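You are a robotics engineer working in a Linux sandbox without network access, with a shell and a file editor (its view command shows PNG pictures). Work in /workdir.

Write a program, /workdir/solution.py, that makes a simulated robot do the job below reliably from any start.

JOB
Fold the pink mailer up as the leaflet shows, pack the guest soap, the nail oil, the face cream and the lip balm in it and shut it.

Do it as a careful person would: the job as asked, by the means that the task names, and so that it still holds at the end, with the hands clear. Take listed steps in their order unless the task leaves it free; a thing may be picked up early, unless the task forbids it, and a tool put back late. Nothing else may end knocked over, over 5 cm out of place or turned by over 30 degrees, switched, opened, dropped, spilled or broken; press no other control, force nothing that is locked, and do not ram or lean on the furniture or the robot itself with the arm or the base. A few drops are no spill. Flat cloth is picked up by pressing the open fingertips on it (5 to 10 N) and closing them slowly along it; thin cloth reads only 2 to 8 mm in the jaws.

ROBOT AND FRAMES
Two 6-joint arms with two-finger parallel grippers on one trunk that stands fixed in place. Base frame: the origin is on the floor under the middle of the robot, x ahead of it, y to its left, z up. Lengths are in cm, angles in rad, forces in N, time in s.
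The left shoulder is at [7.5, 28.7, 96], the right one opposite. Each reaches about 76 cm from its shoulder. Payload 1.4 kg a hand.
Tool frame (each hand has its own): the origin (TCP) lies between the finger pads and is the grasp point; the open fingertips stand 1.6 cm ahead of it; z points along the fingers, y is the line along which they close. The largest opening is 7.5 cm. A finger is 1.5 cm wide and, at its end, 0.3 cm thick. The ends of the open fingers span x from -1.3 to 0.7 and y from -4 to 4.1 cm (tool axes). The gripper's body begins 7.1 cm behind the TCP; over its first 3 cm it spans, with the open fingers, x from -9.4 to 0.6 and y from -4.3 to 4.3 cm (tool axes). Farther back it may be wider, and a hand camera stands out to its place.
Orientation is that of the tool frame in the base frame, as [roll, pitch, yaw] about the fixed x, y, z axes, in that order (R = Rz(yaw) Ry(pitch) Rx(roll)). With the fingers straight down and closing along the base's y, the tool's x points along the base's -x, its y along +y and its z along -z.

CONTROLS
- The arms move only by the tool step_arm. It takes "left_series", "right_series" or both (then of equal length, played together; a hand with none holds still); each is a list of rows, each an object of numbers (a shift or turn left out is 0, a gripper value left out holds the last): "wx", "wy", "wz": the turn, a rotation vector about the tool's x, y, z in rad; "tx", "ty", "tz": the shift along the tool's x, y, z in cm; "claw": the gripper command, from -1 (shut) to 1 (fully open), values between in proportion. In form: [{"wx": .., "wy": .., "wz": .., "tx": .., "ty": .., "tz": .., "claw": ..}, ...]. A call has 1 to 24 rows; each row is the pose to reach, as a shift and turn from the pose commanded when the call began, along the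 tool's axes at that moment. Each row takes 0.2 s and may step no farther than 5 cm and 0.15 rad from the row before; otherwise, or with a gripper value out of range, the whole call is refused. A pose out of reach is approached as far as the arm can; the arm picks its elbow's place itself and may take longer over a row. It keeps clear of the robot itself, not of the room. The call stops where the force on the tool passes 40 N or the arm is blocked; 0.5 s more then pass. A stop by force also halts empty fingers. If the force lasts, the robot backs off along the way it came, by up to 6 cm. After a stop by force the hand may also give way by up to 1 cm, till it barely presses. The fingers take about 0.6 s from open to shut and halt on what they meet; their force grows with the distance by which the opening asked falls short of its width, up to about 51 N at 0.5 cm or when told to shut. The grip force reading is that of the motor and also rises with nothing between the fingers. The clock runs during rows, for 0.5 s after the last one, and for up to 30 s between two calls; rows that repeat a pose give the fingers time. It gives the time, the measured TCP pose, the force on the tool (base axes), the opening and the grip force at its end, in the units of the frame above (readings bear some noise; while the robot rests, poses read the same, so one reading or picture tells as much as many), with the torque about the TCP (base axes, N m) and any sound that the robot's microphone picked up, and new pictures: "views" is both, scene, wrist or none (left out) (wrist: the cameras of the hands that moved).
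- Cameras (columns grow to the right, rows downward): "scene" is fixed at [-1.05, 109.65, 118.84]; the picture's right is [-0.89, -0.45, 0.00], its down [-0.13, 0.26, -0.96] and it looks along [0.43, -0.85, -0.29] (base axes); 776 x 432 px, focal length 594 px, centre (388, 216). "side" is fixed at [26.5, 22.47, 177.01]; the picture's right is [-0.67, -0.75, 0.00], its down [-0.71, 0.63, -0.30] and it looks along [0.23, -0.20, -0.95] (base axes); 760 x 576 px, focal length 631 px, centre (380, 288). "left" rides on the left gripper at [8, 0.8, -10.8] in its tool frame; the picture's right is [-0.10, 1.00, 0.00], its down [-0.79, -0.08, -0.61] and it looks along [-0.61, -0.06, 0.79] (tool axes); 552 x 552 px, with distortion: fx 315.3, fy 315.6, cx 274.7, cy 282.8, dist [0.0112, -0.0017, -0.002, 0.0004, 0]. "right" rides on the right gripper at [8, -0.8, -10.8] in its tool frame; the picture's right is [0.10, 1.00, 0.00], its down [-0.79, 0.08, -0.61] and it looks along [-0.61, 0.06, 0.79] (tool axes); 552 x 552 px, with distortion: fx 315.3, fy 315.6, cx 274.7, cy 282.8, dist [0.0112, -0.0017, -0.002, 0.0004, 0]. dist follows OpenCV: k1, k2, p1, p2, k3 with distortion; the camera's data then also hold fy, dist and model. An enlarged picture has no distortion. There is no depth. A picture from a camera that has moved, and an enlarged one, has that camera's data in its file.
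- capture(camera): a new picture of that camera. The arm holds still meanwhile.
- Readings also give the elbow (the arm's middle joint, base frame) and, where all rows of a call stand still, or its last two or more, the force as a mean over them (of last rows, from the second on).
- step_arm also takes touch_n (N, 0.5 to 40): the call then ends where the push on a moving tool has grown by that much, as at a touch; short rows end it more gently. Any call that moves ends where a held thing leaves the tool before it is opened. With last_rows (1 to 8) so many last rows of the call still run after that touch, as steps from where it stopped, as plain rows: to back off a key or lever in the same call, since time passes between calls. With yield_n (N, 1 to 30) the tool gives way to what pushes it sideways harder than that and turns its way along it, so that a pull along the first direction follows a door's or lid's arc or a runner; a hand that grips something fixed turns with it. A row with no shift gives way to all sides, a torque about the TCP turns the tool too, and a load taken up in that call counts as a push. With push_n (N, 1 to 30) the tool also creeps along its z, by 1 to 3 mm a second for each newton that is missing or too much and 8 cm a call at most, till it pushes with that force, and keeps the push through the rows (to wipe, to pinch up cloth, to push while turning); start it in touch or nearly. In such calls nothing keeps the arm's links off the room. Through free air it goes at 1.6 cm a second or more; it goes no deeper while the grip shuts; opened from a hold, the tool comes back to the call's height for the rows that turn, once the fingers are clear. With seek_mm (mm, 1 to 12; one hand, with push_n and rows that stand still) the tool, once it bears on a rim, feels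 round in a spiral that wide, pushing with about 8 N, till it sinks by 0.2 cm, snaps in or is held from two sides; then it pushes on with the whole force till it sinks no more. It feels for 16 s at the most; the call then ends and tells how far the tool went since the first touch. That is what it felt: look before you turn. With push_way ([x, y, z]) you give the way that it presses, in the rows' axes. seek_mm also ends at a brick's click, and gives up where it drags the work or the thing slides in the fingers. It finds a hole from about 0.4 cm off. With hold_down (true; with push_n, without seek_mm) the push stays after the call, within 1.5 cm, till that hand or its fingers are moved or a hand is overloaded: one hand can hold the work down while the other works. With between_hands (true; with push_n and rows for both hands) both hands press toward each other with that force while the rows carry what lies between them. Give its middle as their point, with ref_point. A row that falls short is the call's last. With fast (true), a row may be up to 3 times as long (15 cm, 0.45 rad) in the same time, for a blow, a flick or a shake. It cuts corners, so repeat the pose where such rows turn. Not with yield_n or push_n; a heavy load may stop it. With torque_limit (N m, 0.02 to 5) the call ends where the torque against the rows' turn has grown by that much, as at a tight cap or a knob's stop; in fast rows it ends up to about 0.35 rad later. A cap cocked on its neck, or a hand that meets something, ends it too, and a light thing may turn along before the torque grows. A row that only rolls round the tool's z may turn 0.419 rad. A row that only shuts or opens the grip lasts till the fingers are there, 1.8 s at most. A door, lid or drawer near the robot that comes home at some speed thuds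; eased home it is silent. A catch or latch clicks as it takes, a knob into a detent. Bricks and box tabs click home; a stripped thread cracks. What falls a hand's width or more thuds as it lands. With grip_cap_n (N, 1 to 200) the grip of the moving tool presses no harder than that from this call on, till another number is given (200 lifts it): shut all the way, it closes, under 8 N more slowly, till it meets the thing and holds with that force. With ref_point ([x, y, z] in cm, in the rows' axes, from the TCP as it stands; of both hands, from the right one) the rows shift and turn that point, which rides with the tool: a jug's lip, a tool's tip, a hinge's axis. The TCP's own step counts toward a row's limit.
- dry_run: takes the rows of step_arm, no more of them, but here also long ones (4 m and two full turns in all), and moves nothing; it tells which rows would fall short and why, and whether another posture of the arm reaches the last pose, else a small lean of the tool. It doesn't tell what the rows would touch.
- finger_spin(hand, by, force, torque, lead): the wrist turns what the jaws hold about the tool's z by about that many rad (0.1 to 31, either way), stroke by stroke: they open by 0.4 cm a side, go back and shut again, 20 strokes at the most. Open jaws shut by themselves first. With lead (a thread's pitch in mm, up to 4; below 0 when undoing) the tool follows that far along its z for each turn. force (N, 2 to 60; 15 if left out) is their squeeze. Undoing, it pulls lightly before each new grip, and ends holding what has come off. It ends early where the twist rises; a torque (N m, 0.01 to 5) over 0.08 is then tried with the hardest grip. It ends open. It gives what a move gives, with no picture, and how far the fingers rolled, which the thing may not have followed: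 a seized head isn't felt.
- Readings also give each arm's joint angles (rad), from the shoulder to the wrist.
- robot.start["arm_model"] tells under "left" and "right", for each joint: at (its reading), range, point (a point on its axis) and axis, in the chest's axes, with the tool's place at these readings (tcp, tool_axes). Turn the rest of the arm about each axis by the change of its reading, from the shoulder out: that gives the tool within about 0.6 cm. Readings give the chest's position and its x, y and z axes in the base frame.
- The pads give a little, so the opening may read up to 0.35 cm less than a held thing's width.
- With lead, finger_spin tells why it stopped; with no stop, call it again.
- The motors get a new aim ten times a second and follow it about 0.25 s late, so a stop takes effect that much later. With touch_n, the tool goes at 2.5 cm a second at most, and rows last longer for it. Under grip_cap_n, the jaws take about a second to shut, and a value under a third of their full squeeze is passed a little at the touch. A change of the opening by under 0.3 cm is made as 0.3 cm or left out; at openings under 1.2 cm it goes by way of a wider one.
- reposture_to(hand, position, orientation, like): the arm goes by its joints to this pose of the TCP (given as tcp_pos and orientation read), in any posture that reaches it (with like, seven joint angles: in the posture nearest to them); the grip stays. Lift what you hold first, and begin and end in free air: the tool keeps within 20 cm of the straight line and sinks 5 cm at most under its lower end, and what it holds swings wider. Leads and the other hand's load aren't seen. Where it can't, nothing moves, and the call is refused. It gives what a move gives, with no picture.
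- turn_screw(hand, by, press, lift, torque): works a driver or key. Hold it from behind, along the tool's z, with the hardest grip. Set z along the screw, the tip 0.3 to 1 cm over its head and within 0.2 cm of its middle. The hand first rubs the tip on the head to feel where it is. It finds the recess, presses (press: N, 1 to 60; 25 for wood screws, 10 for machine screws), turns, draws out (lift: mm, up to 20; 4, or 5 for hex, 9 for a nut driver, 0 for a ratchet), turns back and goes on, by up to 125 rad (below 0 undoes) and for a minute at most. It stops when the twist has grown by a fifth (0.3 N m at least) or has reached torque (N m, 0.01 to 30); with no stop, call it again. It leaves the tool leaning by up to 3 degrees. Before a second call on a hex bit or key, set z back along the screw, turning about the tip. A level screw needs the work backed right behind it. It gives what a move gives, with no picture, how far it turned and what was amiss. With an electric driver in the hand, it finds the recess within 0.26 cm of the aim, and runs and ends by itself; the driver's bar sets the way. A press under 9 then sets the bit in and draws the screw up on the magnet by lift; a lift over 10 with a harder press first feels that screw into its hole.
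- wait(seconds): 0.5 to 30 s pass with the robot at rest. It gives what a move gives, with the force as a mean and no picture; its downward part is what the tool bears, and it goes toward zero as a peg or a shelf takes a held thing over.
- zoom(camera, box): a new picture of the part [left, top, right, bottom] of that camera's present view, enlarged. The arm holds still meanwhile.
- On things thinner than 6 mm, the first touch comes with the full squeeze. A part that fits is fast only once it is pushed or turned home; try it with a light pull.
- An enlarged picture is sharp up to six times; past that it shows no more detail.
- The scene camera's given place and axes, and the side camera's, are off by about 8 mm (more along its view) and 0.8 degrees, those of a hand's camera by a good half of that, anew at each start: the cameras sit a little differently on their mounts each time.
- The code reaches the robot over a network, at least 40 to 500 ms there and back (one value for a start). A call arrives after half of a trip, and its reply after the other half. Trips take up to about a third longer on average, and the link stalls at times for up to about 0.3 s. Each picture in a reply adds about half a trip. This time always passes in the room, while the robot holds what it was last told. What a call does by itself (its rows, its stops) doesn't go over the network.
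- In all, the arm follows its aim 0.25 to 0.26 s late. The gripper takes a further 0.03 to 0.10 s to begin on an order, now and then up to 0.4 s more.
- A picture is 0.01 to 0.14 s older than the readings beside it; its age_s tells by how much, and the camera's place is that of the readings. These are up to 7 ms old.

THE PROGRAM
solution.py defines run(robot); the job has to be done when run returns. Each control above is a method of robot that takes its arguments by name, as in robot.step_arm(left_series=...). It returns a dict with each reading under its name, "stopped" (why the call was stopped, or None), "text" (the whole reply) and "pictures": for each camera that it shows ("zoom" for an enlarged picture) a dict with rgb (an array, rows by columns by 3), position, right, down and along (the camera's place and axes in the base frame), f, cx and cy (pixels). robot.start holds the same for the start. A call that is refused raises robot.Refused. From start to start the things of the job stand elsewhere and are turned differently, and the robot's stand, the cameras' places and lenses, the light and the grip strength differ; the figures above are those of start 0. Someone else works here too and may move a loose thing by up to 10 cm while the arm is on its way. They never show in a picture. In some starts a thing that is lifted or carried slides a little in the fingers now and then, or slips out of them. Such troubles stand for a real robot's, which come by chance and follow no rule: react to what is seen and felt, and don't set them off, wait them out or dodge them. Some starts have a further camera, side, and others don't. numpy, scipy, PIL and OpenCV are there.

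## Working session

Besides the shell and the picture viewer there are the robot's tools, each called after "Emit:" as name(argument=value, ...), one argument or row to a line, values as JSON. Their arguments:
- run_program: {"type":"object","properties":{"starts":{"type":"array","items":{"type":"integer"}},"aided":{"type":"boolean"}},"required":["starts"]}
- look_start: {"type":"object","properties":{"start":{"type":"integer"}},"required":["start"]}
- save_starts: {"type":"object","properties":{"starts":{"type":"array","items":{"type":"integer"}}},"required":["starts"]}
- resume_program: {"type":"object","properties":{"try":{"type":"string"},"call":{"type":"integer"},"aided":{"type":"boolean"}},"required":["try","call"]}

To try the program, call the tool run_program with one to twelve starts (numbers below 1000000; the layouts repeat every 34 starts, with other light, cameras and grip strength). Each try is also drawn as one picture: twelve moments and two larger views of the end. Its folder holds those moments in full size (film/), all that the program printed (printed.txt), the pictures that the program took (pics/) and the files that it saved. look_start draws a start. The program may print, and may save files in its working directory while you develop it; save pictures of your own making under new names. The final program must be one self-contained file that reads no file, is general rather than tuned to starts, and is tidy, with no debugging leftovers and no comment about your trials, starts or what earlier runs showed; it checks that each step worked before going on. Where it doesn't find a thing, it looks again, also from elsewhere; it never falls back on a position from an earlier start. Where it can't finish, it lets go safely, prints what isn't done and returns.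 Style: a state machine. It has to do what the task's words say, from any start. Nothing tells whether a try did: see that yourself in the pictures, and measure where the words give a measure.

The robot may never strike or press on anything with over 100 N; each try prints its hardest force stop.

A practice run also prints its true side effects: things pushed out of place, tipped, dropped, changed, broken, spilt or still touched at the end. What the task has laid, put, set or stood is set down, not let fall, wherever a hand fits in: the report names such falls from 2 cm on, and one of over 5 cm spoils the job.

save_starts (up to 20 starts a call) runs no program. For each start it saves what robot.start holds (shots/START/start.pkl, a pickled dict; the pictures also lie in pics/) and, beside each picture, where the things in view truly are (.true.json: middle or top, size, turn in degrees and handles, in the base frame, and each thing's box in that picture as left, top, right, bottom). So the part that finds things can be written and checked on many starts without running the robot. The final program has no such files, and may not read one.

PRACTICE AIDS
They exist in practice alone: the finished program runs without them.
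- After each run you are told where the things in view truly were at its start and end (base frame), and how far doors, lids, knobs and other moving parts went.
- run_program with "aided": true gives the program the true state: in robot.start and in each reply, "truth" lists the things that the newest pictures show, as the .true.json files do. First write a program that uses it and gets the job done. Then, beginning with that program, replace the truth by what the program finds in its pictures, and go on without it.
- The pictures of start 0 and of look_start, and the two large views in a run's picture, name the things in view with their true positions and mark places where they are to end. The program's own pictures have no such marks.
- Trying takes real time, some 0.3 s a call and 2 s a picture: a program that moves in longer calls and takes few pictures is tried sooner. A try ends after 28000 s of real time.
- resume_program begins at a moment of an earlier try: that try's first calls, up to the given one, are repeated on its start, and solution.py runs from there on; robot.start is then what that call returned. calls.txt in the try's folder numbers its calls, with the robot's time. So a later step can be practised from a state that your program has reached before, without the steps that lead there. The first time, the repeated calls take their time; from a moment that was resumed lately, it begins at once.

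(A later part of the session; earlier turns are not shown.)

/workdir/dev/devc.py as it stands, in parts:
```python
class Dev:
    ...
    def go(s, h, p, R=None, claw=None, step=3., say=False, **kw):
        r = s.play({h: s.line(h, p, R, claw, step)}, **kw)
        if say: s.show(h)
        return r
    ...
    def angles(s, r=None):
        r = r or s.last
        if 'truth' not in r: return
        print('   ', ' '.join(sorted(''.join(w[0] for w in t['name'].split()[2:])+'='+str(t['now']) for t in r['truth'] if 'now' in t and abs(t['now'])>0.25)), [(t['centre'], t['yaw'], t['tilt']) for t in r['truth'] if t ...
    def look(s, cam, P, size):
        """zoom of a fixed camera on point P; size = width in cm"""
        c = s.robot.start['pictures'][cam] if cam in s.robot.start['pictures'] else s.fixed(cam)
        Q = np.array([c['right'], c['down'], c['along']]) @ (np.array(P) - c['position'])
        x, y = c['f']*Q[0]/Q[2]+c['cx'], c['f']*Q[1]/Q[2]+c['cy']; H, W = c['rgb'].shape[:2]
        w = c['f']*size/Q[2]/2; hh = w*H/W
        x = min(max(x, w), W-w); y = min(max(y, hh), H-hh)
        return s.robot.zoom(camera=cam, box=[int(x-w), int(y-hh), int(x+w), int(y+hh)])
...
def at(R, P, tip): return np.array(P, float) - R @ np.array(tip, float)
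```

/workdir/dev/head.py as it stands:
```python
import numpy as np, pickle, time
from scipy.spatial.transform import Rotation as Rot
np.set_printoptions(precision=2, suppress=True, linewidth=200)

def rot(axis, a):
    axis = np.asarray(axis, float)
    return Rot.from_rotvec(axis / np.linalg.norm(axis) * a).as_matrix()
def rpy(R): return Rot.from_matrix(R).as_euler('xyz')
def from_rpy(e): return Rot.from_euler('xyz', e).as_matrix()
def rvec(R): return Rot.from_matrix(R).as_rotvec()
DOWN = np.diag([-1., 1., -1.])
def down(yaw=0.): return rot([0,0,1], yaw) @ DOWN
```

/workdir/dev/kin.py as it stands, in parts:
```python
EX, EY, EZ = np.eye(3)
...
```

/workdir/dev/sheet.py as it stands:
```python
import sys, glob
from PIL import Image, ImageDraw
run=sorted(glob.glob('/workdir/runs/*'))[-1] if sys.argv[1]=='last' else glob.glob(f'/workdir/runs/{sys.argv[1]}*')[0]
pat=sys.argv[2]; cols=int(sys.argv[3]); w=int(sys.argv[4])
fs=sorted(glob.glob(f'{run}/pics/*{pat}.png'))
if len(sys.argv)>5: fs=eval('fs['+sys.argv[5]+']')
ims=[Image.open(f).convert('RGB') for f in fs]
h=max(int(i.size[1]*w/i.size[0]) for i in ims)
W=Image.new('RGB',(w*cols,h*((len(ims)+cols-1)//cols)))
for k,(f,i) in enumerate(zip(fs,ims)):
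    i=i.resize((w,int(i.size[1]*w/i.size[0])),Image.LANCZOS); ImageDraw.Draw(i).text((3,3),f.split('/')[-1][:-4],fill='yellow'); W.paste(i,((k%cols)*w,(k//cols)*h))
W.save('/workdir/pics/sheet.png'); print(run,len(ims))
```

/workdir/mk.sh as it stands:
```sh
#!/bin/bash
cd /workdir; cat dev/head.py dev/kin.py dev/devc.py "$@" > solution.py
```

Emit:
run_program(
  starts=[15],
  aided=true,
)

```text
start 15: the program ran to its end; ended at 61 s after 48 calls; force stops 0; side effects: gift is still touched; picture: runs/007_start15/film.png
truly, at the start (base frame, cm): pink mailer middle [35.4, 8.7, 74.1], turned -89.0 degrees; guest soap middle [44.9, -35.0, 75.6], turned 157.0 degrees; pink mailer inside top [35.8, 8.7, 74.3], turned -89.0 degrees; nail oil middle [41.0, -22.5, 75.8], turned 157.0 degrees; face cream middle [36.9, -31.6, 75.9], turned 157.0 degrees; lip balm middle [49.1, -25.8, 75.4], turned 157.0 degrees; pink mailer front wall middle [26.9, 8.5, 74.1], turned to 0.0 degrees (shut 90.0, open 0.0); pink mailer right front ear middle [27.3, -3.0, 74.1], turned to -0.0 degrees (shut 90.0, open 0.0); gift goods board middle [43.0, -28.7, 74.3], turned 157.0 degrees; pink mailer right outer wall middle [35.8, -3.5, 74.1], turned to -0.0 degrees (shut 90.0, open 0.0); pink mailer right wall top middle [35.8, -6.8, 74.1], turned to 0.0 degrees (shut 90.0, open 0.0); pink mailer left front ear middle [26.7, 20.0, 74.1], turned to -0.0 degrees (shut 90.0, open 0.0); pink mailer right inner wall middle [35.9, -9.9, 74.1], turned to 0.0 degrees (shut 90.0, open 0.0); pink mailer back wall middle [44.0, 8.9, 74.1], turned to -0.0 degrees (shut 90.0, open 0.0); pink mailer left outer wall middle [35.1, 21.0, 74.1], turned to -0.0 degrees (shut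 90.0, open 0.0); pink mailer right back ear middle [44.2, -2.5, 74.1], turned to 0.0 degrees (shut 90.0, open 0.0)
truly, at the end (base frame, cm): pink mailer middle [35.5, 8.4, 74.1], turned -88.0 degrees; guest soap middle [44.9, -35.0, 75.6], turned 157.0 degrees; pink mailer inside top [35.9, 8.4, 74.3], turned -88.0 degrees; nail oil middle [41.0, -22.5, 75.8], turned 157.0 degrees; face cream middle [36.9, -31.6, 75.9], turned 157.0 degrees; lip balm middle [49.1, -25.8, 75.4], turned 157.0 degrees; pink mailer right outer wall middle [35.9, -3.8, 74.2], turned to 0.0 degrees (shut 90.0, open 0.0); pink mailer left inner wall middle [35.0, 27.1, 74.2], turned to 0.1 degrees (shut 90.0, open 0.0); pink mailer left wall top middle [35.1, 23.9, 74.2], turned to -0.1 degrees (shut 90.0, open 0.0); pink mailer right wall top middle [35.9, -7.1, 74.2], turned to -0.0 degrees (shut 90.0, open 0.0); pink mailer right back ear middle [44.3, -2.8, 74.2], turned to 0.0 degrees (shut 90.0, open 0.0); pink mailer left outer wall middle [35.2, 20.7, 74.2], turned to 0.0 degrees (shut 90.0, open 0.0); pink mailer back wall middle [44.1, 8.7, 74.1], turned to 0.0 degrees (shut 90.0, open 0.0); pink mailer right front ear middle [27.4, -3.3, 74.2], turned to 0.0 degrees (shut 90.0, open 0.0); pink mailer front wall middle [27.0, 8.2, 74.2], turned to 0.0 degrees (shut 90.0, open 0.0); pink mailer right inner wall middle [36.0, -10.2, 74.2], turned to -0.0 degrees (shut 90.0, open 0.0)
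truly, parts that move: pink mailer front wall turns from 90 (shut) to 0 (open) degrees: 0 at the start, 0 to 0 on the way, 0 at the end; pink mailer right front ear turns from 90 (shut) to 0 (open) degrees: -0 at the start, -0 to -0 on the way, 0 at the end; pink mailer right outer wall turns from 90 (shut) to 0 (open) degrees: -0 at the start, -0 to -0 on the way, 0 at the end; pink mailer right wall top turns from 90 (shut) to 0 (open) degrees: 0 at the start, 0 to 0 on the way, -0 at the end; pink mailer left front ear turns from 90 (shut) to 0 (open) degrees: -0 at the start, -0 to -0 on the way, 0 at the end; pink mailer right inner wall turns from 90 (shut) to 0 (open) degrees: 0 at the start, 0 to 0 on the way, -0 at the end; pink mailer back wall turns from 90 (shut) to 0 (open) degrees: -0 at the start, -0 to -0 on the way, 0 at the end; pink mailer left outer wall turns from 90 (shut) to 0 (open) degrees: -0 at the start, -0 to 2 on the way, 0 at the end
pad8
t=11.4 left cmd [35.4  28.21 75.91] err [0.2  0.28 0.45] F [-0.3, 0.0, 0.6] o 7.52
t=13.6 left cmd [35.4  24.51 75.91] err [0.05 0.81 0.33] F [-1.5, 1.4, 1.6] o 7.52
t=15.5 left cmd [35.4  24.51 77.61] err [-0.35  0.5  -0.72] F [0.7, -0.3, -1.1] o 7.52
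     [([35.4, 8.7, 74.1], -89.0, 0)]
t=17.5 left cmd [35.4  24.21 79.11] err [-0.33  0.55 -0.68] F [0.2, -0.9, -1.7] o 7.52
     [([35.4, 8.7, 74.1], -89.0, 0)]
     [([35.4, 8.8, 74.1], -89.0, 0)]
pad55
t=28.5 left cmd [35.4  30.73 77.9 ] err [-0.29 -0.14  0.4 ] F [-1.5, -1.0, 0.4] o 7.52
t=30.6 left cmd [35.4  27.03 77.9 ] err [0.36 1.72 0.19] F [1.0, 9.2, 5.2] o 7.52
t=32.5 left cmd [35.4  27.03 79.6 ] err [ 0.17  0.57 -0.82] F [1.5, 0.9, -0.7] o 7.52
     [([35.5, 8.4, 74.1], -88.0, 0)]
t=34.5 left cmd [35.4  26.73 81.1 ] err [ 0.06  0.32 -0.73] F [0.9, 1.1, -0.8] o 7.52
     [([35.5, 8.4, 74.1], -88.0, 0)]
     [([35.5, 8.4, 74.1], -88.0, 0)]
edge
t=47.5 left cmd [35.4  32.2  75.43] err [ 0.18 -0.01  0.42] F [-0.4, 0.5, 1.6] o 0.0
t=49.6 left cmd [35.4  28.5  75.43] err [0.17 1.71 0.2 ] F [-1.2, 6.2, 9.7] o 0.0
t=51.5 left cmd [35.4  28.5  77.13] err [ 0.09  1.68 -0.6 ] F [-0.4, 4.9, -0.7] o 0.0
    liw=1.8 low=2.0 lwt=2.0 [([35.5, 8.4, 74.1], -88.0, 0)]
t=53.5 left cmd [35.4  28.2  78.63] err [-0.38  0.38 -0.59] F [0.7, 0.9, -0.9] o 0.0
    liw=0.9 lwt=0.7 [([35.5, 8.4, 74.1], -88.0, 0)]
    liw=0.9 lwt=0.7 [([35.5, 8.4, 74.1], -88.0, 0)]
```

```bash
cd /workdir; python3 dev/sheet.py last zoom 3 450
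```

```text
/workdir/runs/007_start15 6
```

View /workdir/pics/sheet.png

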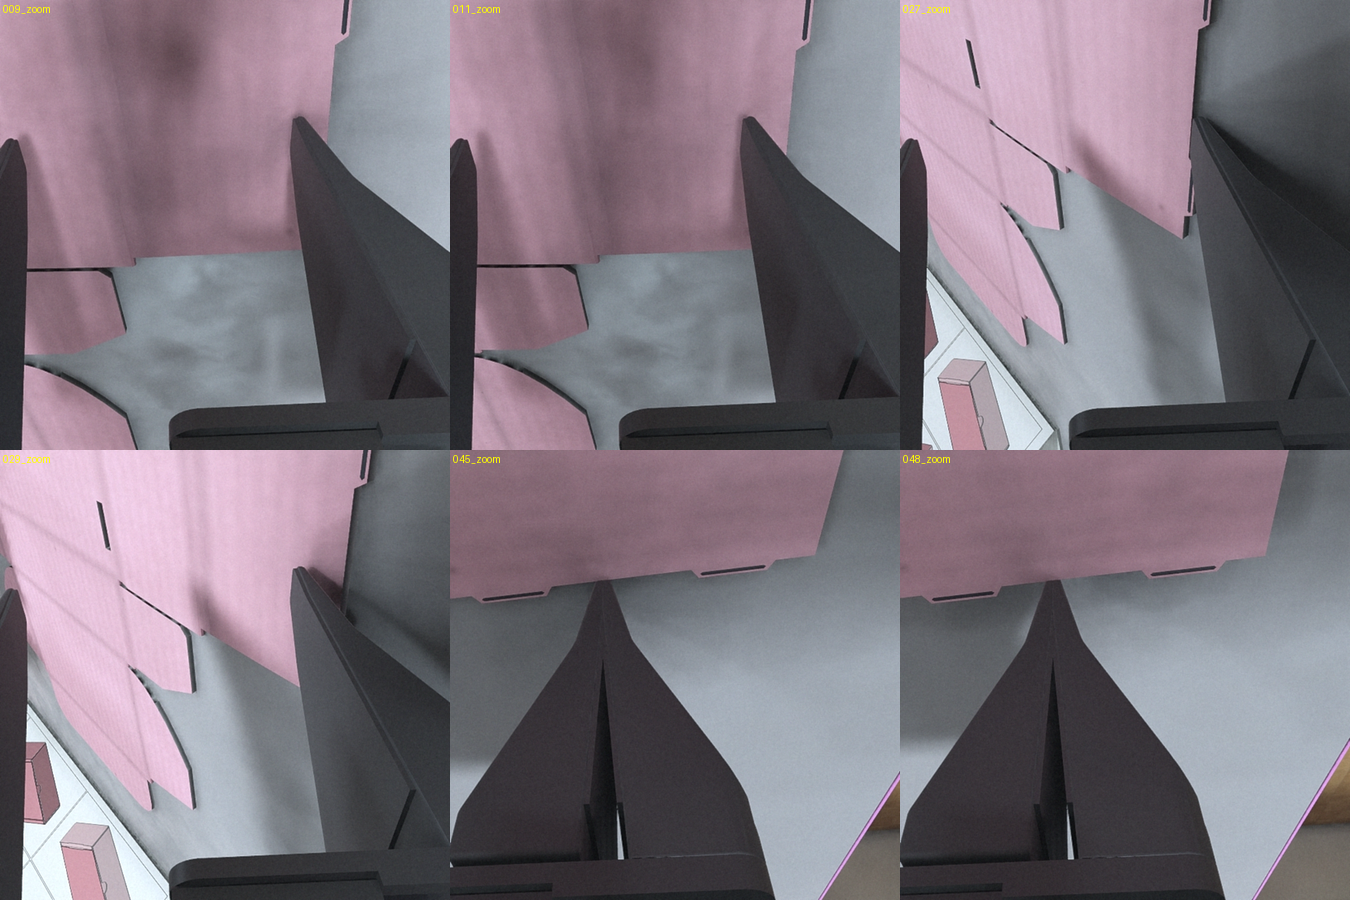

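```bash
cd /workdir
cat > dev/e5.py <<'EOF'
def run(robot):
    d = Dev(robot)
    C = np.array([35.4, 8.7, 74.])
    Rr = rot(EX, 0.35) @ down(0.0)
    d.go('left', [35, 33, 90], down(0), 1)
    d.go('right', at(Rr, C+[0,-5,8], [0,0,1.6]), Rr, -1)
    d.go('right', at(Rr, C+[0,-5,-2.5], [0,0,1.6]), step=1)
    for name, t0, t1, R0, tip, claw in (('pad12', -0.2, -0.5, down(0), [0,3.75,1.6], 1), ('pad25', -0.42, -0.7, down(0), [0,3.75,1.6], 1), ('edge', -0.05, -0.45, down(np.pi/2), [0.6,0,1.6], -1)):
        print(name)
        Rl = rot(EX, t0) @ R0
        d.go('left', at(Rl, C+[0,22.5,4], tip), Rl, claw)
        d.go('left', at(Rl, C+[0,22.5,-0.8], tip), step=0.7, say=True)
        d.go('left', at(Rl, C+[0,19.,-0.8], tip), step=0.5, say=True)
        robot.zoom(camera='left', box=[180,170,460,450])
        for v, z, t in ((19.,1.2,t0),(19,2,(t0+t1)/2),(18.7,3,t1),(18,5,t1)):
            Rl = rot(EX, t) @ R0
            d.go('left', at(Rl, C+[0,v,z], tip), Rl, step=0.4, say=True)
            r = robot.zoom(camera='left', box=[180,170,460,450]); d.angles(r)
        a = {t['name']: t.get('now') for t in r['truth']}
        if a.get('pink mailer left outer wall', 0) > 5: break
        d.go('left', at(Rl, C+[0,23.,8], tip))
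        Rl = rot(EX, -0.3) @ R0
        d.go('left', at(Rl, C+[0,18.,8], tip), Rl)
        d.go('left', at(Rl, C+[0,18.,-0.8], tip), step=1)
        d.go('left', at(Rl, C+[0,18.,6], tip))
EOF
./mk.sh dev/e5.py
```

```text
(no output)
```

Emit:
run_program(
  starts=[15],
  aided=true,
)

```text
start 15: the program ran to its end; ended at 20 s after 15 calls; force stops 0; side effects: gift is still touched; gift left inner is still touched; picture: runs/008_start15/film.png
truly, at the start (base frame, cm): pink mailer middle [35.4, 8.7, 74.1], turned -89.0 degrees; guest soap middle [44.9, -35.0, 75.6], turned 157.0 degrees; pink mailer inside top [35.8, 8.7, 74.3], turned -89.0 degrees; nail oil middle [41.0, -22.5, 75.8], turned 157.0 degrees; face cream middle [36.9, -31.6, 75.9], turned 157.0 degrees; lip balm middle [49.1, -25.8, 75.4], turned 157.0 degrees; pink mailer front wall middle [26.9, 8.5, 74.1], turned to 0.0 degrees (shut 90.0, open 0.0); pink mailer right front ear middle [27.3, -3.0, 74.1], turned to -0.0 degrees (shut 90.0, open 0.0); gift goods board middle [43.0, -28.7, 74.3], turned 157.0 degrees; pink mailer right outer wall middle [35.8, -3.5, 74.1], turned to -0.0 degrees (shut 90.0, open 0.0); pink mailer right wall top middle [35.8, -6.8, 74.1], turned to 0.0 degrees (shut 90.0, open 0.0); pink mailer left front ear middle [26.7, 20.0, 74.1], turned to -0.0 degrees (shut 90.0, open 0.0); pink mailer right inner wall middle [35.9, -9.9, 74.1], turned to 0.0 degrees (shut 90.0, open 0.0); pink mailer back wall middle [44.0, 8.9, 74.1], turned to -0.0 degrees (shut 90.0, open 0.0); pink mailer left outer wall middle [35.1, 21.0, 74.1], turned to -0.0 degrees (shut 90.0, open 0.0); pink mailer right back ear middle [44.2, -2.5, 74.1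], turned to 0.0 degrees (shut 90.0, open 0.0)
truly, at the end (base frame, cm): pink mailer middle [35.4, 8.7, 74.1], turned -89.0 degrees; guest soap middle [44.9, -35.0, 75.6], turned 157.0 degrees; pink mailer inside top [35.8, 8.8, 74.3], turned -89.0 degrees; nail oil middle [41.0, -22.5, 75.8], turned 157.0 degrees; face cream middle [36.9, -31.6, 75.9], turned 157.0 degrees; lip balm middle [49.1, -25.8, 75.4], turned 157.0 degrees; pink mailer left inner wall middle [35.0, 26.9, 76.7], turned to 9.9 degrees (shut 90.0, open 0.0); pink mailer right outer wall middle [35.8, -3.5, 74.1], turned to 0.0 degrees (shut 90.0, open 0.0); pink mailer left wall top middle [35.0, 24.1, 75.2], turned to 10.5 degrees (shut 90.0, open 0.0); pink mailer left outer wall middle [35.1, 21.0, 74.6], turned to 8.9 degrees (shut 90.0, open 0.0); pink mailer right wall top middle [35.8, -6.7, 74.1], turned to -0.0 degrees (shut 90.0, open 0.0); pink mailer right back ear middle [44.2, -2.5, 74.2], turned to 0.0 degrees (shut 90.0, open 0.0); pink mailer back wall middle [44.0, 9.0, 74.1], turned to 0.0 degrees (shut 90.0, open 0.0); pink mailer right front ear middle [27.3, -2.9, 74.2], turned to 0.0 degrees (shut 90.0, open 0.0); pink mailer front wall middle [26.9, 8.5, 74.2], turned to 0.0 degrees (shut 90.0, open 0.0); pink mailer right inner wall middle [35.9, -9.9, 74.1], turned to -0.0 degrees (shut 90.0, open 0.0)
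truly, parts that move: pink mailer front wall turns from 90 (shut) to 0 (open) degrees: 0 at the start, 0 to 0 on the way, 0 at the end; pink mailer right front ear turns from 90 (shut) to 0 (open) degrees: -0 at the start, -0 to -0 on the way, 0 at the end; pink mailer right outer wall turns from 90 (shut) to 0 (open) degrees: -0 at the start, -0 to -0 on the way, 0 at the end; pink mailer right wall top turns from 90 (shut) to 0 (open) degrees: 0 at the start, 0 to 0 on the way, -0 at the end; pink mailer left front ear turns from 90 (shut) to 0 (open) degrees: -0 at the start, -0 to -0 on the way, 0 at the end; pink mailer right inner wall turns from 90 (shut) to 0 (open) degrees: 0 at the start, 0 to 0 on the way, -0 at the end; pink mailer back wall turns from 90 (shut) to 0 (open) degrees: -0 at the start, -0 to -0 on the way, 0 at the end; pink mailer left outer wall turns from 90 (shut) to 0 (open) degrees: -0 at the start, -0 to 8.9 on the way, 8.9 at the end
pad12
t=11.6 left cmd [35.4  27.84 75.51] err [0.22 0.28 0.72] F [-0.7, 0.6, 5.2] o 7.52
t=13.6 left cmd [35.4  24.34 75.51] err [0.28 1.95 0.51] F [-0.2, 4.3, 3.1] o 7.52
t=15.3 left cmd [35.4  24.34 77.51] err [ 0.2   1.94 -0.84] F [1.8, 3.5, -0.9] o 7.52
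    liw=0.4 low=2.2 lwt=0.6 [([35.4, 8.7, 74.1], -89.0, 0)]
t=16.7 left cmd [35.4  24.73 78.79] err [ 0.14  1.86 -1.07] F [0.8, 3.5, -1.2] o 7.52
    liw=2.2 low=3.3 lwt=2.5 [([35.4, 8.7, 74.1], -89.0, 0)]
t=18.2 left cmd [35.4  24.88 80.2 ] err [ 0.17  1.96 -0.99] F [0.6, 4.5, -0.3] o 7.52
    liw=5.8 low=4.9 lwt=6.2 [([35.4, 8.7, 74.1], -89.0, 0)]
t=20.1 left cmd [35.4  24.18 82.2 ] err [ 0.15  2.11 -1.29] F [-0.5, 5.1, -0.2] o 7.52
    liw=9.9 low=8.9 lwt=10.5 [([35.4, 8.7, 74.1], -89.0, 0)]
```

```bash
cd /workdir; python3 dev/sheet.py last zoom 5 300
```

```text
/workdir/runs/008_start15 5
```

View /workdir/pics/sheet.png

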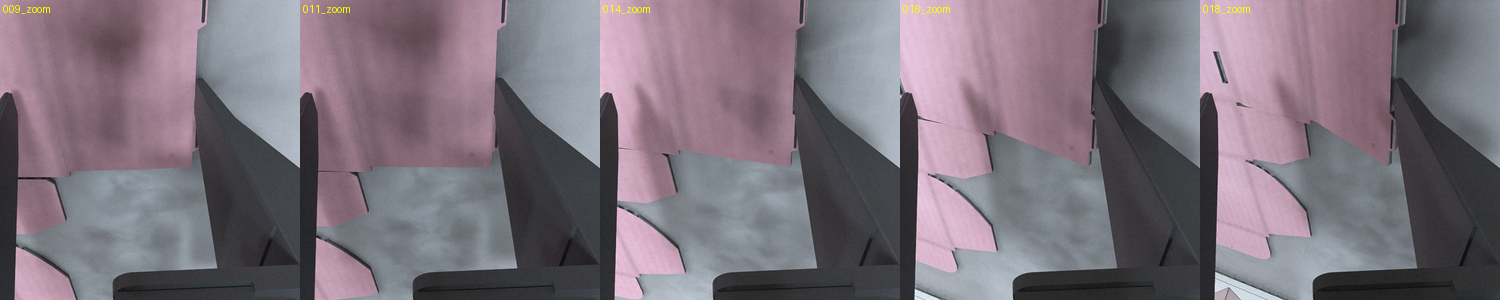

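```bash
cd /workdir
cat > dev/e6.py <<'EOF'
def run(robot):
    d = Dev(robot)
    C = np.array([35.4, 8.7, 74.])
    Rr = rot(EX, 0.5) @ down(0.0)
    d.go('left', [35, 33, 90], down(0), 1)
    d.go('right', at(Rr, C+[0,-7,8], [0,0,1.6]), Rr, -1)
    d.go('right', at(Rr, C+[0,-7,-2.5], [0,0,1.6]), step=1)
    R0 = down(0); tip = [0,3.75,1.6]
    def mv(v, z, t, claw=None, step=0.6, look=False):
        Rl = rot(EX, t) @ R0
        d.go('left', at(Rl, C+[0,v,z], tip), Rl, claw, step=step, say=look)
        if look:
            r = d.look('scene', C+[0,14,5], 40); d.angles(r)
    mv(22.5,4,-0.2,1,3); mv(22.5,-0.8,-0.2); mv(19,-0.8,-0.2); mv(19,1.2,-0.2); mv(19,2,-0.35); mv(18.7,3,-0.5); mv(18,5,-0.7, look=True)
    mv(16.5,7,-0.9); mv(14,8.5,-1.0, look=True); mv(11.5,9.3,-1.0, look=True)
    mv(16,9.3,-1.0); mv(24,9,-1.0, step=2, look=True)
    robot.wait(seconds=20); d.angles(d.look('scene', C+[0,14,5], 40))
    tip = [0,0,1.6]
    mv(24,3,-1.0,-1,step=2)
    mv(13,4,-1.0,step=1, look=True)
    mv(9,4.5,-1.0,look=True)
    mv(20,4.5,-1.0,step=2,look=True)
    mv(9,4.5,-1.0,step=2); mv(6,4.5,-0.9,look=True)
    mv(20,4.5,-1.0,step=2,look=True)
    mv(9,4.5,-1.0,step=2); mv(6,4.5,-0.9); mv(4,3.5,-0.6,look=True)
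    mv(6,4.5,-0.9); mv(20,4.5,-1.0,step=2,look=True)
    robot.wait(seconds=30); d.angles(d.look('scene', C+[0,14,5], 40))
EOF
./mk.sh dev/e6.py
```

```text
(no output)
```

Emit:
run_program(
  starts=[15],
  aided=true,
)

```text
start 15: the program ran to its end; ended at 103 s after 42 calls; force stops 0; side effects: gift is still touched; picture: runs/009_start15/film.png
truly, at the start (base frame, cm): pink mailer middle [35.4, 8.7, 74.1], turned -89.0 degrees; guest soap middle [44.9, -35.0, 75.6], turned 157.0 degrees; pink mailer inside top [35.8, 8.7, 74.3], turned -89.0 degrees; nail oil middle [41.0, -22.5, 75.8], turned 157.0 degrees; face cream middle [36.9, -31.6, 75.9], turned 157.0 degrees; lip balm middle [49.1, -25.8, 75.4], turned 157.0 degrees; pink mailer front wall middle [26.9, 8.5, 74.1], turned to 0.0 degrees (shut 90.0, open 0.0); pink mailer right front ear middle [27.3, -3.0, 74.1], turned to -0.0 degrees (shut 90.0, open 0.0); gift goods board middle [43.0, -28.7, 74.3], turned 157.0 degrees; pink mailer right outer wall middle [35.8, -3.5, 74.1], turned to -0.0 degrees (shut 90.0, open 0.0); pink mailer right wall top middle [35.8, -6.8, 74.1], turned to 0.0 degrees (shut 90.0, open 0.0); pink mailer left front ear middle [26.7, 20.0, 74.1], turned to -0.0 degrees (shut 90.0, open 0.0); pink mailer right inner wall middle [35.9, -9.9, 74.1], turned to 0.0 degrees (shut 90.0, open 0.0); pink mailer back wall middle [44.0, 8.9, 74.1], turned to -0.0 degrees (shut 90.0, open 0.0); pink mailer left outer wall middle [35.1, 21.0, 74.1], turned to -0.0 degrees (shut 90.0, open 0.0); pink mailer right back ear middle [44.2, -2.5, 74.1], turned to 0.0 degrees (shut 90.0, open 0.0)
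truly, at the end (base frame, cm): pink mailer middle [35.6, 9.4, 74.1], turned -88.0 degrees; guest soap middle [44.9, -35.0, 75.6], turned 157.0 degrees; pink mailer inside top [36.0, 9.4, 74.3], turned -88.0 degrees; nail oil middle [41.0, -22.5, 75.8], turned 157.0 degrees; face cream middle [36.9, -31.6, 75.9], turned 157.0 degrees; lip balm middle [49.1, -25.8, 75.4], turned 157.0 degrees; pink mailer right outer wall middle [35.9, -2.8, 74.2], turned to 0.2 degrees (shut 90.0, open 0.0); pink mailer right wall top middle [36.0, -6.1, 74.2], turned to -0.0 degrees (shut 90.0, open 0.0); pink mailer right back ear middle [44.3, -1.9, 74.2], turned to 0.2 degrees (shut 90.0, open 0.0); pink mailer left wall top middle [35.3, 19.9, 80.2], turned to 27.3 degrees (shut 90.0, open 0.0); pink mailer right front ear middle [27.4, -2.3, 74.2], turned to 0.2 degrees (shut 90.0, open 0.0); pink mailer right inner wall middle [36.0, -9.3, 74.2], turned to -0.0 degrees (shut 90.0, open 0.0); pink mailer left outer wall middle [35.3, 19.4, 77.0], turned to 77.3 degrees (shut 90.0, open 0.0); pink mailer left inner wall middle [35.3, 18.8, 83.1], turned to 5.6 degrees (shut 90.0, open 0.0); pink mailer back wall middle [44.1, 9.6, 74.1], turned to 0.0 degrees (shut 90.0, open 0.0); pink mailer left back ear middle [43.7, 21.1, 74.2], turned to 0.0 degrees (shut 90.0, open 0.0)
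truly, parts that move: pink mailer front wall turns from 90 (shut) to 0 (open) degrees: 0 at the start, 0 to 0 on the way, 0 at the end; pink mailer right front ear turns from 90 (shut) to 0 (open) degrees: -0 at the start, -0 to 0.2 on the way, 0.2 at the end; pink mailer right outer wall turns from 90 (shut) to 0 (open) degrees: -0 at the start, -0 to 0.3 on the way, 0.2 at the end; pink mailer right wall top turns from 90 (shut) to 0 (open) degrees: 0 at the start, 0 to 0 on the way, -0 at the end; pink mailer left front ear turns from 90 (shut) to 0 (open) degrees: -0 at the start, -0 to -0 on the way, 0 at the end; pink mailer right inner wall turns from 90 (shut) to 0 (open) degrees: 0 at the start, 0 to 0 on the way, -0 at the end; pink mailer back wall turns from 90 (shut) to 0 (open) degrees: -0 at the start, -0 to -0 on the way, 0 at the end; pink mailer left outer wall turns from 90 (shut) to 0 (open) degrees: -0 at the start, -0 to 141.6 on the way, 77.3 at the end
t=18.9 left cmd [35.4  24.86 82.64] err [ 0.13  1.82 -0.84] F [-0.5, 4.1, 0.6] o 7.52
    liw=17.3 low=0.9 lwt=26.6 [([35.5, 9.3, 74.1], -89.0, 0)]
t=22.1 left cmd [35.4  22.02 86.52] err [ 0.13  0.34 -0.15] F [0.8, 0.2, -0.1] o 7.52
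    liw=3.2 lwt=26.5 [([35.5, 9.3, 74.1], -89.0, 0)]
t=23.8 left cmd [35.4  19.52 87.32] err [-0.01  0.22 -0.46] F [1.4, 0.7, -1.5] o 7.52
    liw=3.2 lwt=26.5 [([35.5, 9.3, 74.1], -89.0, 0)]
t=27.6 left cmd [35.4  32.02 87.02] err [ 0.1  -0.15  0.18] F [-1.5, -2.2, 0.8] o 7.52
    liw=3.2 lwt=26.5 [([35.5, 9.3, 74.1], -89.0, 0)]
    liw=3.2 lwt=26.5 [([35.5, 9.3, 74.1], -89.0, 0)]
t=53.0 left cmd [35.4  23.05 78.86] err [-0.08  2.   -0.34] F [-0.7, 12.2, 4.4] o 0.0
    liw=5.9 low=31.4 lwt=42.4 row=0.3 [([35.6, 9.3, 74.1], -89.0, 0)]
t=55.0 left cmd [35.4  19.05 79.36] err [-0.07  0.26 -0.28] F [1.4, 2.7, -1.0] o 0.0
    liw=5.7 low=100.6 lwt=28.0 row=0.3 [([35.6, 9.3, 74.1], -89.0, 0)]
t=56.9 left cmd [35.4  30.05 79.36] err [ 0.14 -0.29  0.2 ] F [-1.7, -2.1, 0.3] o 0.0
    liw=5.7 low=47.9 lwt=27.7 row=0.3 [([35.6, 9.3, 74.1], -89.0, 0)]
t=60.6 left cmd [35.4  15.95 79.49] err [-0.01  0.38 -0.47] F [0.7, 2.9, -0.3] o 0.0
    liw=5.6 low=133.1 lwt=27.4 row=0.3 [([35.6, 9.3, 74.1], -89.0, 0)]
t=62.9 left cmd [35.4  30.05 79.36] err [ 0.07 -0.15  0.21] F [-0.8, -1.4, 1.4] o 0.0
    liw=5.6 low=66.4 lwt=27.4 row=0.3 [([35.6, 9.3, 74.1], -89.0, 0)]
t=68.1 left cmd [35.4  13.6  78.82] err [0.   1.41 0.11] F [1.1, 8.7, 6.1] o 0.0
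    liw=5.6 low=141.4 lwt=27.3 [([35.6, 9.4, 74.1], -89.0, 0)]
t=72.0 left cmd [35.4  30.05 79.36] err [ 0.08 -0.27  0.22] F [-2.1, -2.3, 0.1] o 0.0
    liw=5.6 low=77.3 lwt=27.3 [([35.6, 9.4, 74.1], -89.0, 0)]
    liw=5.6 low=77.3 lwt=27.3 [([35.6, 9.4, 74.1], -88.0, 0)]
```

```bash
cd /workdir; python3 dev/sheet.py last zoom 4 400
```

```text
/workdir/runs/009_start15 13
```

View /workdir/pics/sheet.png

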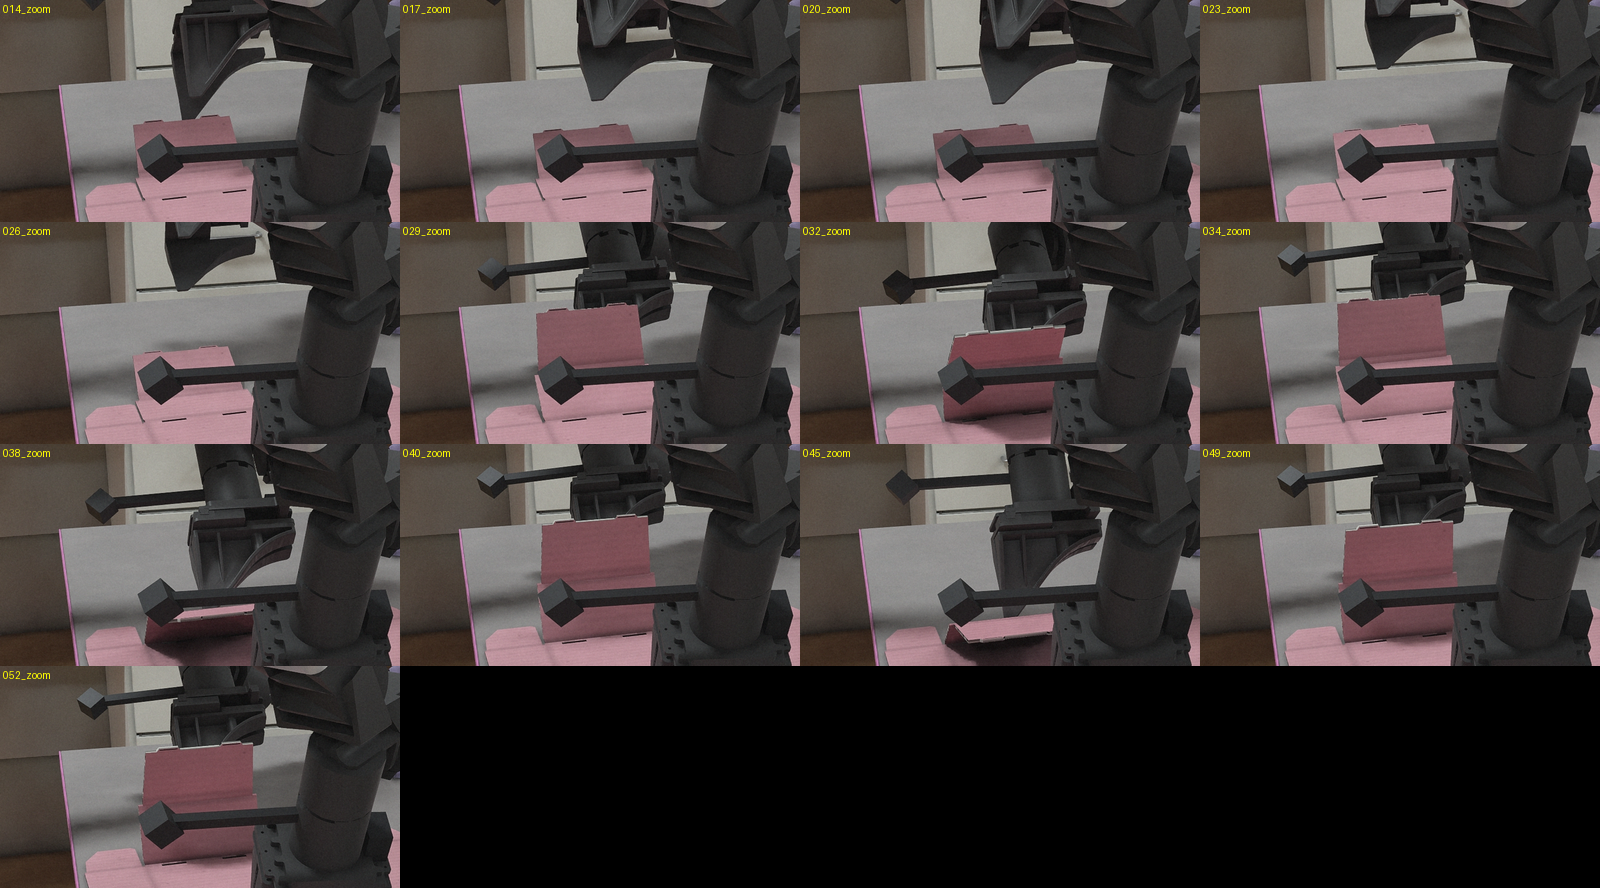

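```bash
cd /workdir
cat runs/009_start15/calls.txt | sed -n 18,30p
cat > dev/e7.py <<'EOF'
def run(robot):
    d = Dev(robot)
    C = np.array([35.4, 8.7, 74.])
    R0 = down(0); tip = [0,0,1.6]
    Rl = rot(EX, -1.0) @ R0
    d.cmd['left'] = (at(Rl, C+[0,20,4.5], tip), Rl); d.claw['left'] = -1
    def mv(v, z, t, claw=None, step=0.6, look=False):
        Rl = rot(EX, t) @ R0
        d.go('left', at(Rl, C+[0,v,z], tip), Rl, claw, step=step)
        if look:
            r = d.look('scene', C+[0,14,5], 40); d.angles(r)
    for w in (0, 0, 0, 5, 30, 90):
        print('hold', w)
        mv(9,4.5,-1.0,step=2)
        for k in range(0, w, 30): robot.wait(seconds=min(w,30))
        mv(9,4.5,-1.0,look=True)
        mv(20,4.5,-1.0,step=2,look=True)
EOF
./mk.sh dev/e7.py
```

```text
18 27.6 s step_arm
19 27.7 s zoom
20 48.3 s wait
21 48.4 s zoom
22 50.0 s step_arm
23 53.0 s step_arm
24 53.0 s zoom
25 55.0 s step_arm
26 55.1 s zoom
27 56.9 s step_arm
28 57.0 s zoom
29 58.8 s step_arm
30 60.6 s step_arm
```

Emit:
resume_program(
  try="009_start15",
  call=28,
  aided=true,
)

```text
start 15: the program ran to its end; ended at 212 s after 36 calls; force stops 0; side effects: gift is still touched; picture: runs/010_start15/film.png
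truly, at the start (base frame, cm): pink mailer middle [35.4, 8.7, 74.1], turned -89.0 degrees; guest soap middle [44.9, -35.0, 75.6], turned 157.0 degrees; pink mailer inside top [35.8, 8.7, 74.3], turned -89.0 degrees; nail oil middle [41.0, -22.5, 75.8], turned 157.0 degrees; face cream middle [36.9, -31.6, 75.9], turned 157.0 degrees; lip balm middle [49.1, -25.8, 75.4], turned 157.0 degrees; pink mailer front wall middle [26.9, 8.5, 74.1], turned to 0.0 degrees (shut 90.0, open 0.0); pink mailer right front ear middle [27.3, -3.0, 74.1], turned to -0.0 degrees (shut 90.0, open 0.0); gift goods board middle [43.0, -28.7, 74.3], turned 157.0 degrees; pink mailer right outer wall middle [35.8, -3.5, 74.1], turned to -0.0 degrees (shut 90.0, open 0.0); pink mailer right wall top middle [35.8, -6.8, 74.1], turned to 0.0 degrees (shut 90.0, open 0.0); pink mailer left front ear middle [26.7, 20.0, 74.1], turned to -0.0 degrees (shut 90.0, open 0.0); pink mailer right inner wall middle [35.9, -9.9, 74.1], turned to 0.0 degrees (shut 90.0, open 0.0); pink mailer back wall middle [44.0, 8.9, 74.1], turned to -0.0 degrees (shut 90.0, open 0.0); pink mailer left outer wall middle [35.1, 21.0, 74.1], turned to -0.0 degrees (shut 90.0, open 0.0); pink mailer right back ear middle [44.2, -2.5, 74.1], turned to 0.0 degrees (shut 90.0, open 0.0)
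truly, at the end (base frame, cm): pink mailer middle [35.6, 9.5, 74.1], turned -89.0 degrees; guest soap middle [44.9, -35.0, 75.6], turned 157.0 degrees; pink mailer inside top [36.0, 9.5, 74.3], turned -89.0 degrees; nail oil middle [41.0, -22.5, 75.8], turned 157.0 degrees; face cream middle [36.9, -31.6, 75.9], turned 157.0 degrees; lip balm middle [49.1, -25.8, 75.4], turned 157.0 degrees; pink mailer right outer wall middle [35.9, -2.8, 74.2], turned to 0.2 degrees (shut 90.0, open 0.0); pink mailer right wall top middle [36.0, -6.0, 74.2], turned to -0.0 degrees (shut 90.0, open 0.0); pink mailer left wall top middle [35.3, 22.1, 79.3], turned to 26.7 degrees (shut 90.0, open 0.0); pink mailer left inner wall middle [35.3, 22.2, 82.5], turned to 5.4 degrees (shut 90.0, open 0.0); pink mailer right back ear middle [44.3, -1.8, 74.2], turned to 0.2 degrees (shut 90.0, open 0.0); pink mailer right front ear middle [27.5, -2.2, 74.2], turned to 0.2 degrees (shut 90.0, open 0.0); pink mailer left outer wall middle [35.3, 20.4, 76.6], turned to 56.4 degrees (shut 90.0, open 0.0); pink mailer right inner wall middle [36.1, -9.2, 74.2], turned to -0.0 degrees (shut 90.0, open 0.0); pink mailer back wall middle [44.2, 9.7, 74.1], turned to 0.0 degrees (shut 90.0, open 0.0); pink mailer left back ear middle [43.7, 21.2, 74.2], turned to 0.0 degrees (shut 90.0, open 0.0)
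truly, parts that move: pink mailer front wall turns from 90 (shut) to 0 (open) degrees: 0 at the start, 0 to 0 on the way, 0 at the end; pink mailer right front ear turns from 90 (shut) to 0 (open) degrees: -0 at the start, -0 to 0.2 on the way, 0.2 at the end; pink mailer right outer wall turns from 90 (shut) to 0 (open) degrees: -0 at the start, -0 to 0.3 on the way, 0.2 at the end; pink mailer right wall top turns from 90 (shut) to 0 (open) degrees: 0 at the start, 0 to 0 on the way, -0 at the end; pink mailer left front ear turns from 90 (shut) to 0 (open) degrees: -0 at the start, -0 to -0 on the way, -0 at the end; pink mailer right inner wall turns from 90 (shut) to 0 (open) degrees: 0 at the start, 0 to 0 on the way, -0 at the end; pink mailer back wall turns from 90 (shut) to 0 (open) degrees: -0 at the start, -0 to -0 on the way, 0 at the end; pink mailer left outer wall turns from 90 (shut) to 0 (open) degrees: -0 at the start, -0 to 100.6 on the way, 56.4 at the end
hold 0
    liw=5.6 low=97.0 lwt=27.4 row=0.3 [([35.6, 9.3, 74.1], -89.0, 0)]
    liw=5.6 low=50.4 lwt=27.4 [([35.6, 9.3, 74.1], -89.0, 0)]
hold 0
    liw=5.6 low=97.2 lwt=27.2 [([35.6, 9.4, 74.1], -89.0, 0)]
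    liw=5.6 low=51.8 lwt=27.2 [([35.6, 9.4, 74.1], -89.0, 0)]
hold 0
    liw=5.5 low=98.2 lwt=27.1 [([35.6, 9.4, 74.1], -89.0, 0)]
    liw=5.5 low=53.1 lwt=27.1 [([35.6, 9.4, 74.1], -89.0, 0)]
hold 5
    liw=5.5 low=98.0 lwt=27.0 [([35.6, 9.4, 74.1], -89.0, 0)]
    liw=5.5 low=54.8 lwt=27.0 [([35.6, 9.4, 74.1], -89.0, 0)]
hold 30
    liw=5.4 low=99.3 lwt=26.9 [([35.6, 9.4, 74.1], -89.0, 0)]
    liw=5.4 low=56.3 lwt=26.9 [([35.6, 9.4, 74.1], -89.0, 0)]
hold 90
    liw=5.4 low=98.9 lwt=26.7 [([35.6, 9.5, 74.1], -89.0, 0)]
    liw=5.4 low=56.4 lwt=26.7 [([35.6, 9.5, 74.1], -89.0, 0)]
```

```bash
cd /workdir
python3 - <<'EOF'
from PIL import Image, ImageDraw
import numpy as np
W=Image.new('RGB',(230*8,230*3))
for s in range(23):
    i=Image.open(f'shots/{s}/pics/000_left.png').resize((230,230),Image.LANCZOS); ImageDraw.Draw(i).text((3,3),str(s),fill='red'); W.paste(i,((s%8)*230,(s//8)*230))
W.save('pics/sheet.png')
for s in range(23):
    print(s,[ (c,round(float((np.array(Image.open(f'shots/{s}/pics/000_{c}.png')).min(2)>250).mean()),2), int(np.array(Image.open(f'shots/{s}/pics/000_{c}.png')).mean())) for c in ('left','right','scene','side')])
EOF
```

```text
0 [('left', 0.0, 118), ('right', 0.0, 119), ('scene', 0.0, 127), ('side', 0.0, 145)]
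1 [('left', 0.0, 101), ('right', 0.0, 107), ('scene', 0.0, 112), ('side', 0.0, 120)]
2 [('left', 0.0, 124), ('right', 0.0, 100), ('scene', 0.0, 130), ('side', 0.03, 150)]
3 [('left', 0.0, 136), ('right', 0.0, 130), ('scene', 0.0, 143), ('side', 0.01, 160)]
4 [('left', 0.0, 128), ('right', 0.0, 112), ('scene', 0.0, 134), ('side', 0.04, 158)]
5 [('left', 0.0, 120), ('right', 0.0, 129), ('scene', 0.0, 121), ('side', 0.0, 142)]
6 [('left', 0.0, 121), ('right', 0.0, 110), ('scene', 0.0, 129), ('side', 0.0, 113)]
7 [('left', 0.0, 116), ('right', 0.0, 118), ('scene', 0.0, 128), ('side', 0.0, 138)]
8 [('left', 0.0, 117), ('right', 0.0, 115), ('scene', 0.0, 117), ('side', 0.0, 137)]
9 [('left', 0.0, 113), ('right', 0.0, 121), ('scene', 0.0, 112), ('side', 0.0, 126)]
10 [('left', 0.0, 118), ('right', 0.0, 123), ('scene', 0.01, 131), ('side', 0.0, 136)]
11 [('left', 0.0, 111), ('right', 0.0, 124), ('scene', 0.0, 132), ('side', 0.0, 142)]
12 [('left', 0.0, 118), ('right', 0.0, 117), ('scene', 0.0, 120), ('side', 0.03, 139)]
13 [('left', 0.0, 116), ('right', 0.0, 116), ('scene', 0.0, 108), ('side', 0.0, 132)]
14 [('left', 0.0, 112), ('right', 0.0, 135), ('scene', 0.01, 143), ('side', 0.0, 139)]
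15 [('left', 0.0, 118), ('right', 0.0, 98), ('scene', 0.0, 102), ('side', 0.0, 124)]
16 [('left', 0.0, 120), ('right', 0.0, 111), ('scene', 0.0, 107), ('side', 0.0, 127)]
17 [('left', 0.0, 140), ('right', 0.0, 107), ('scene', 0.0, 110), ('side', 0.0, 134)]
18 [('left', 0.0, 139), ('right', 0.0, 134), ('scene', 0.0, 132), ('side', 0.39, 215)]
19 [('left', 0.01, 135), ('right', 0.0, 122), ('scene', 0.0, 110), ('side', 0.0, 137)]
20 [('left', 0.0, 119), ('right', 0.0, 115), ('scene', 0.01, 140), ('side', 0.0, 146)]
21 [('left', 0.0, 117), ('right', 0.0, 106), ('scene', 0.0, 120), ('side', 0.0, 132)]
22 [('left', 0.0, 130), ('right', 0.0, 127), ('scene', 0.0, 141), ('side', 0.0, 134)]
```

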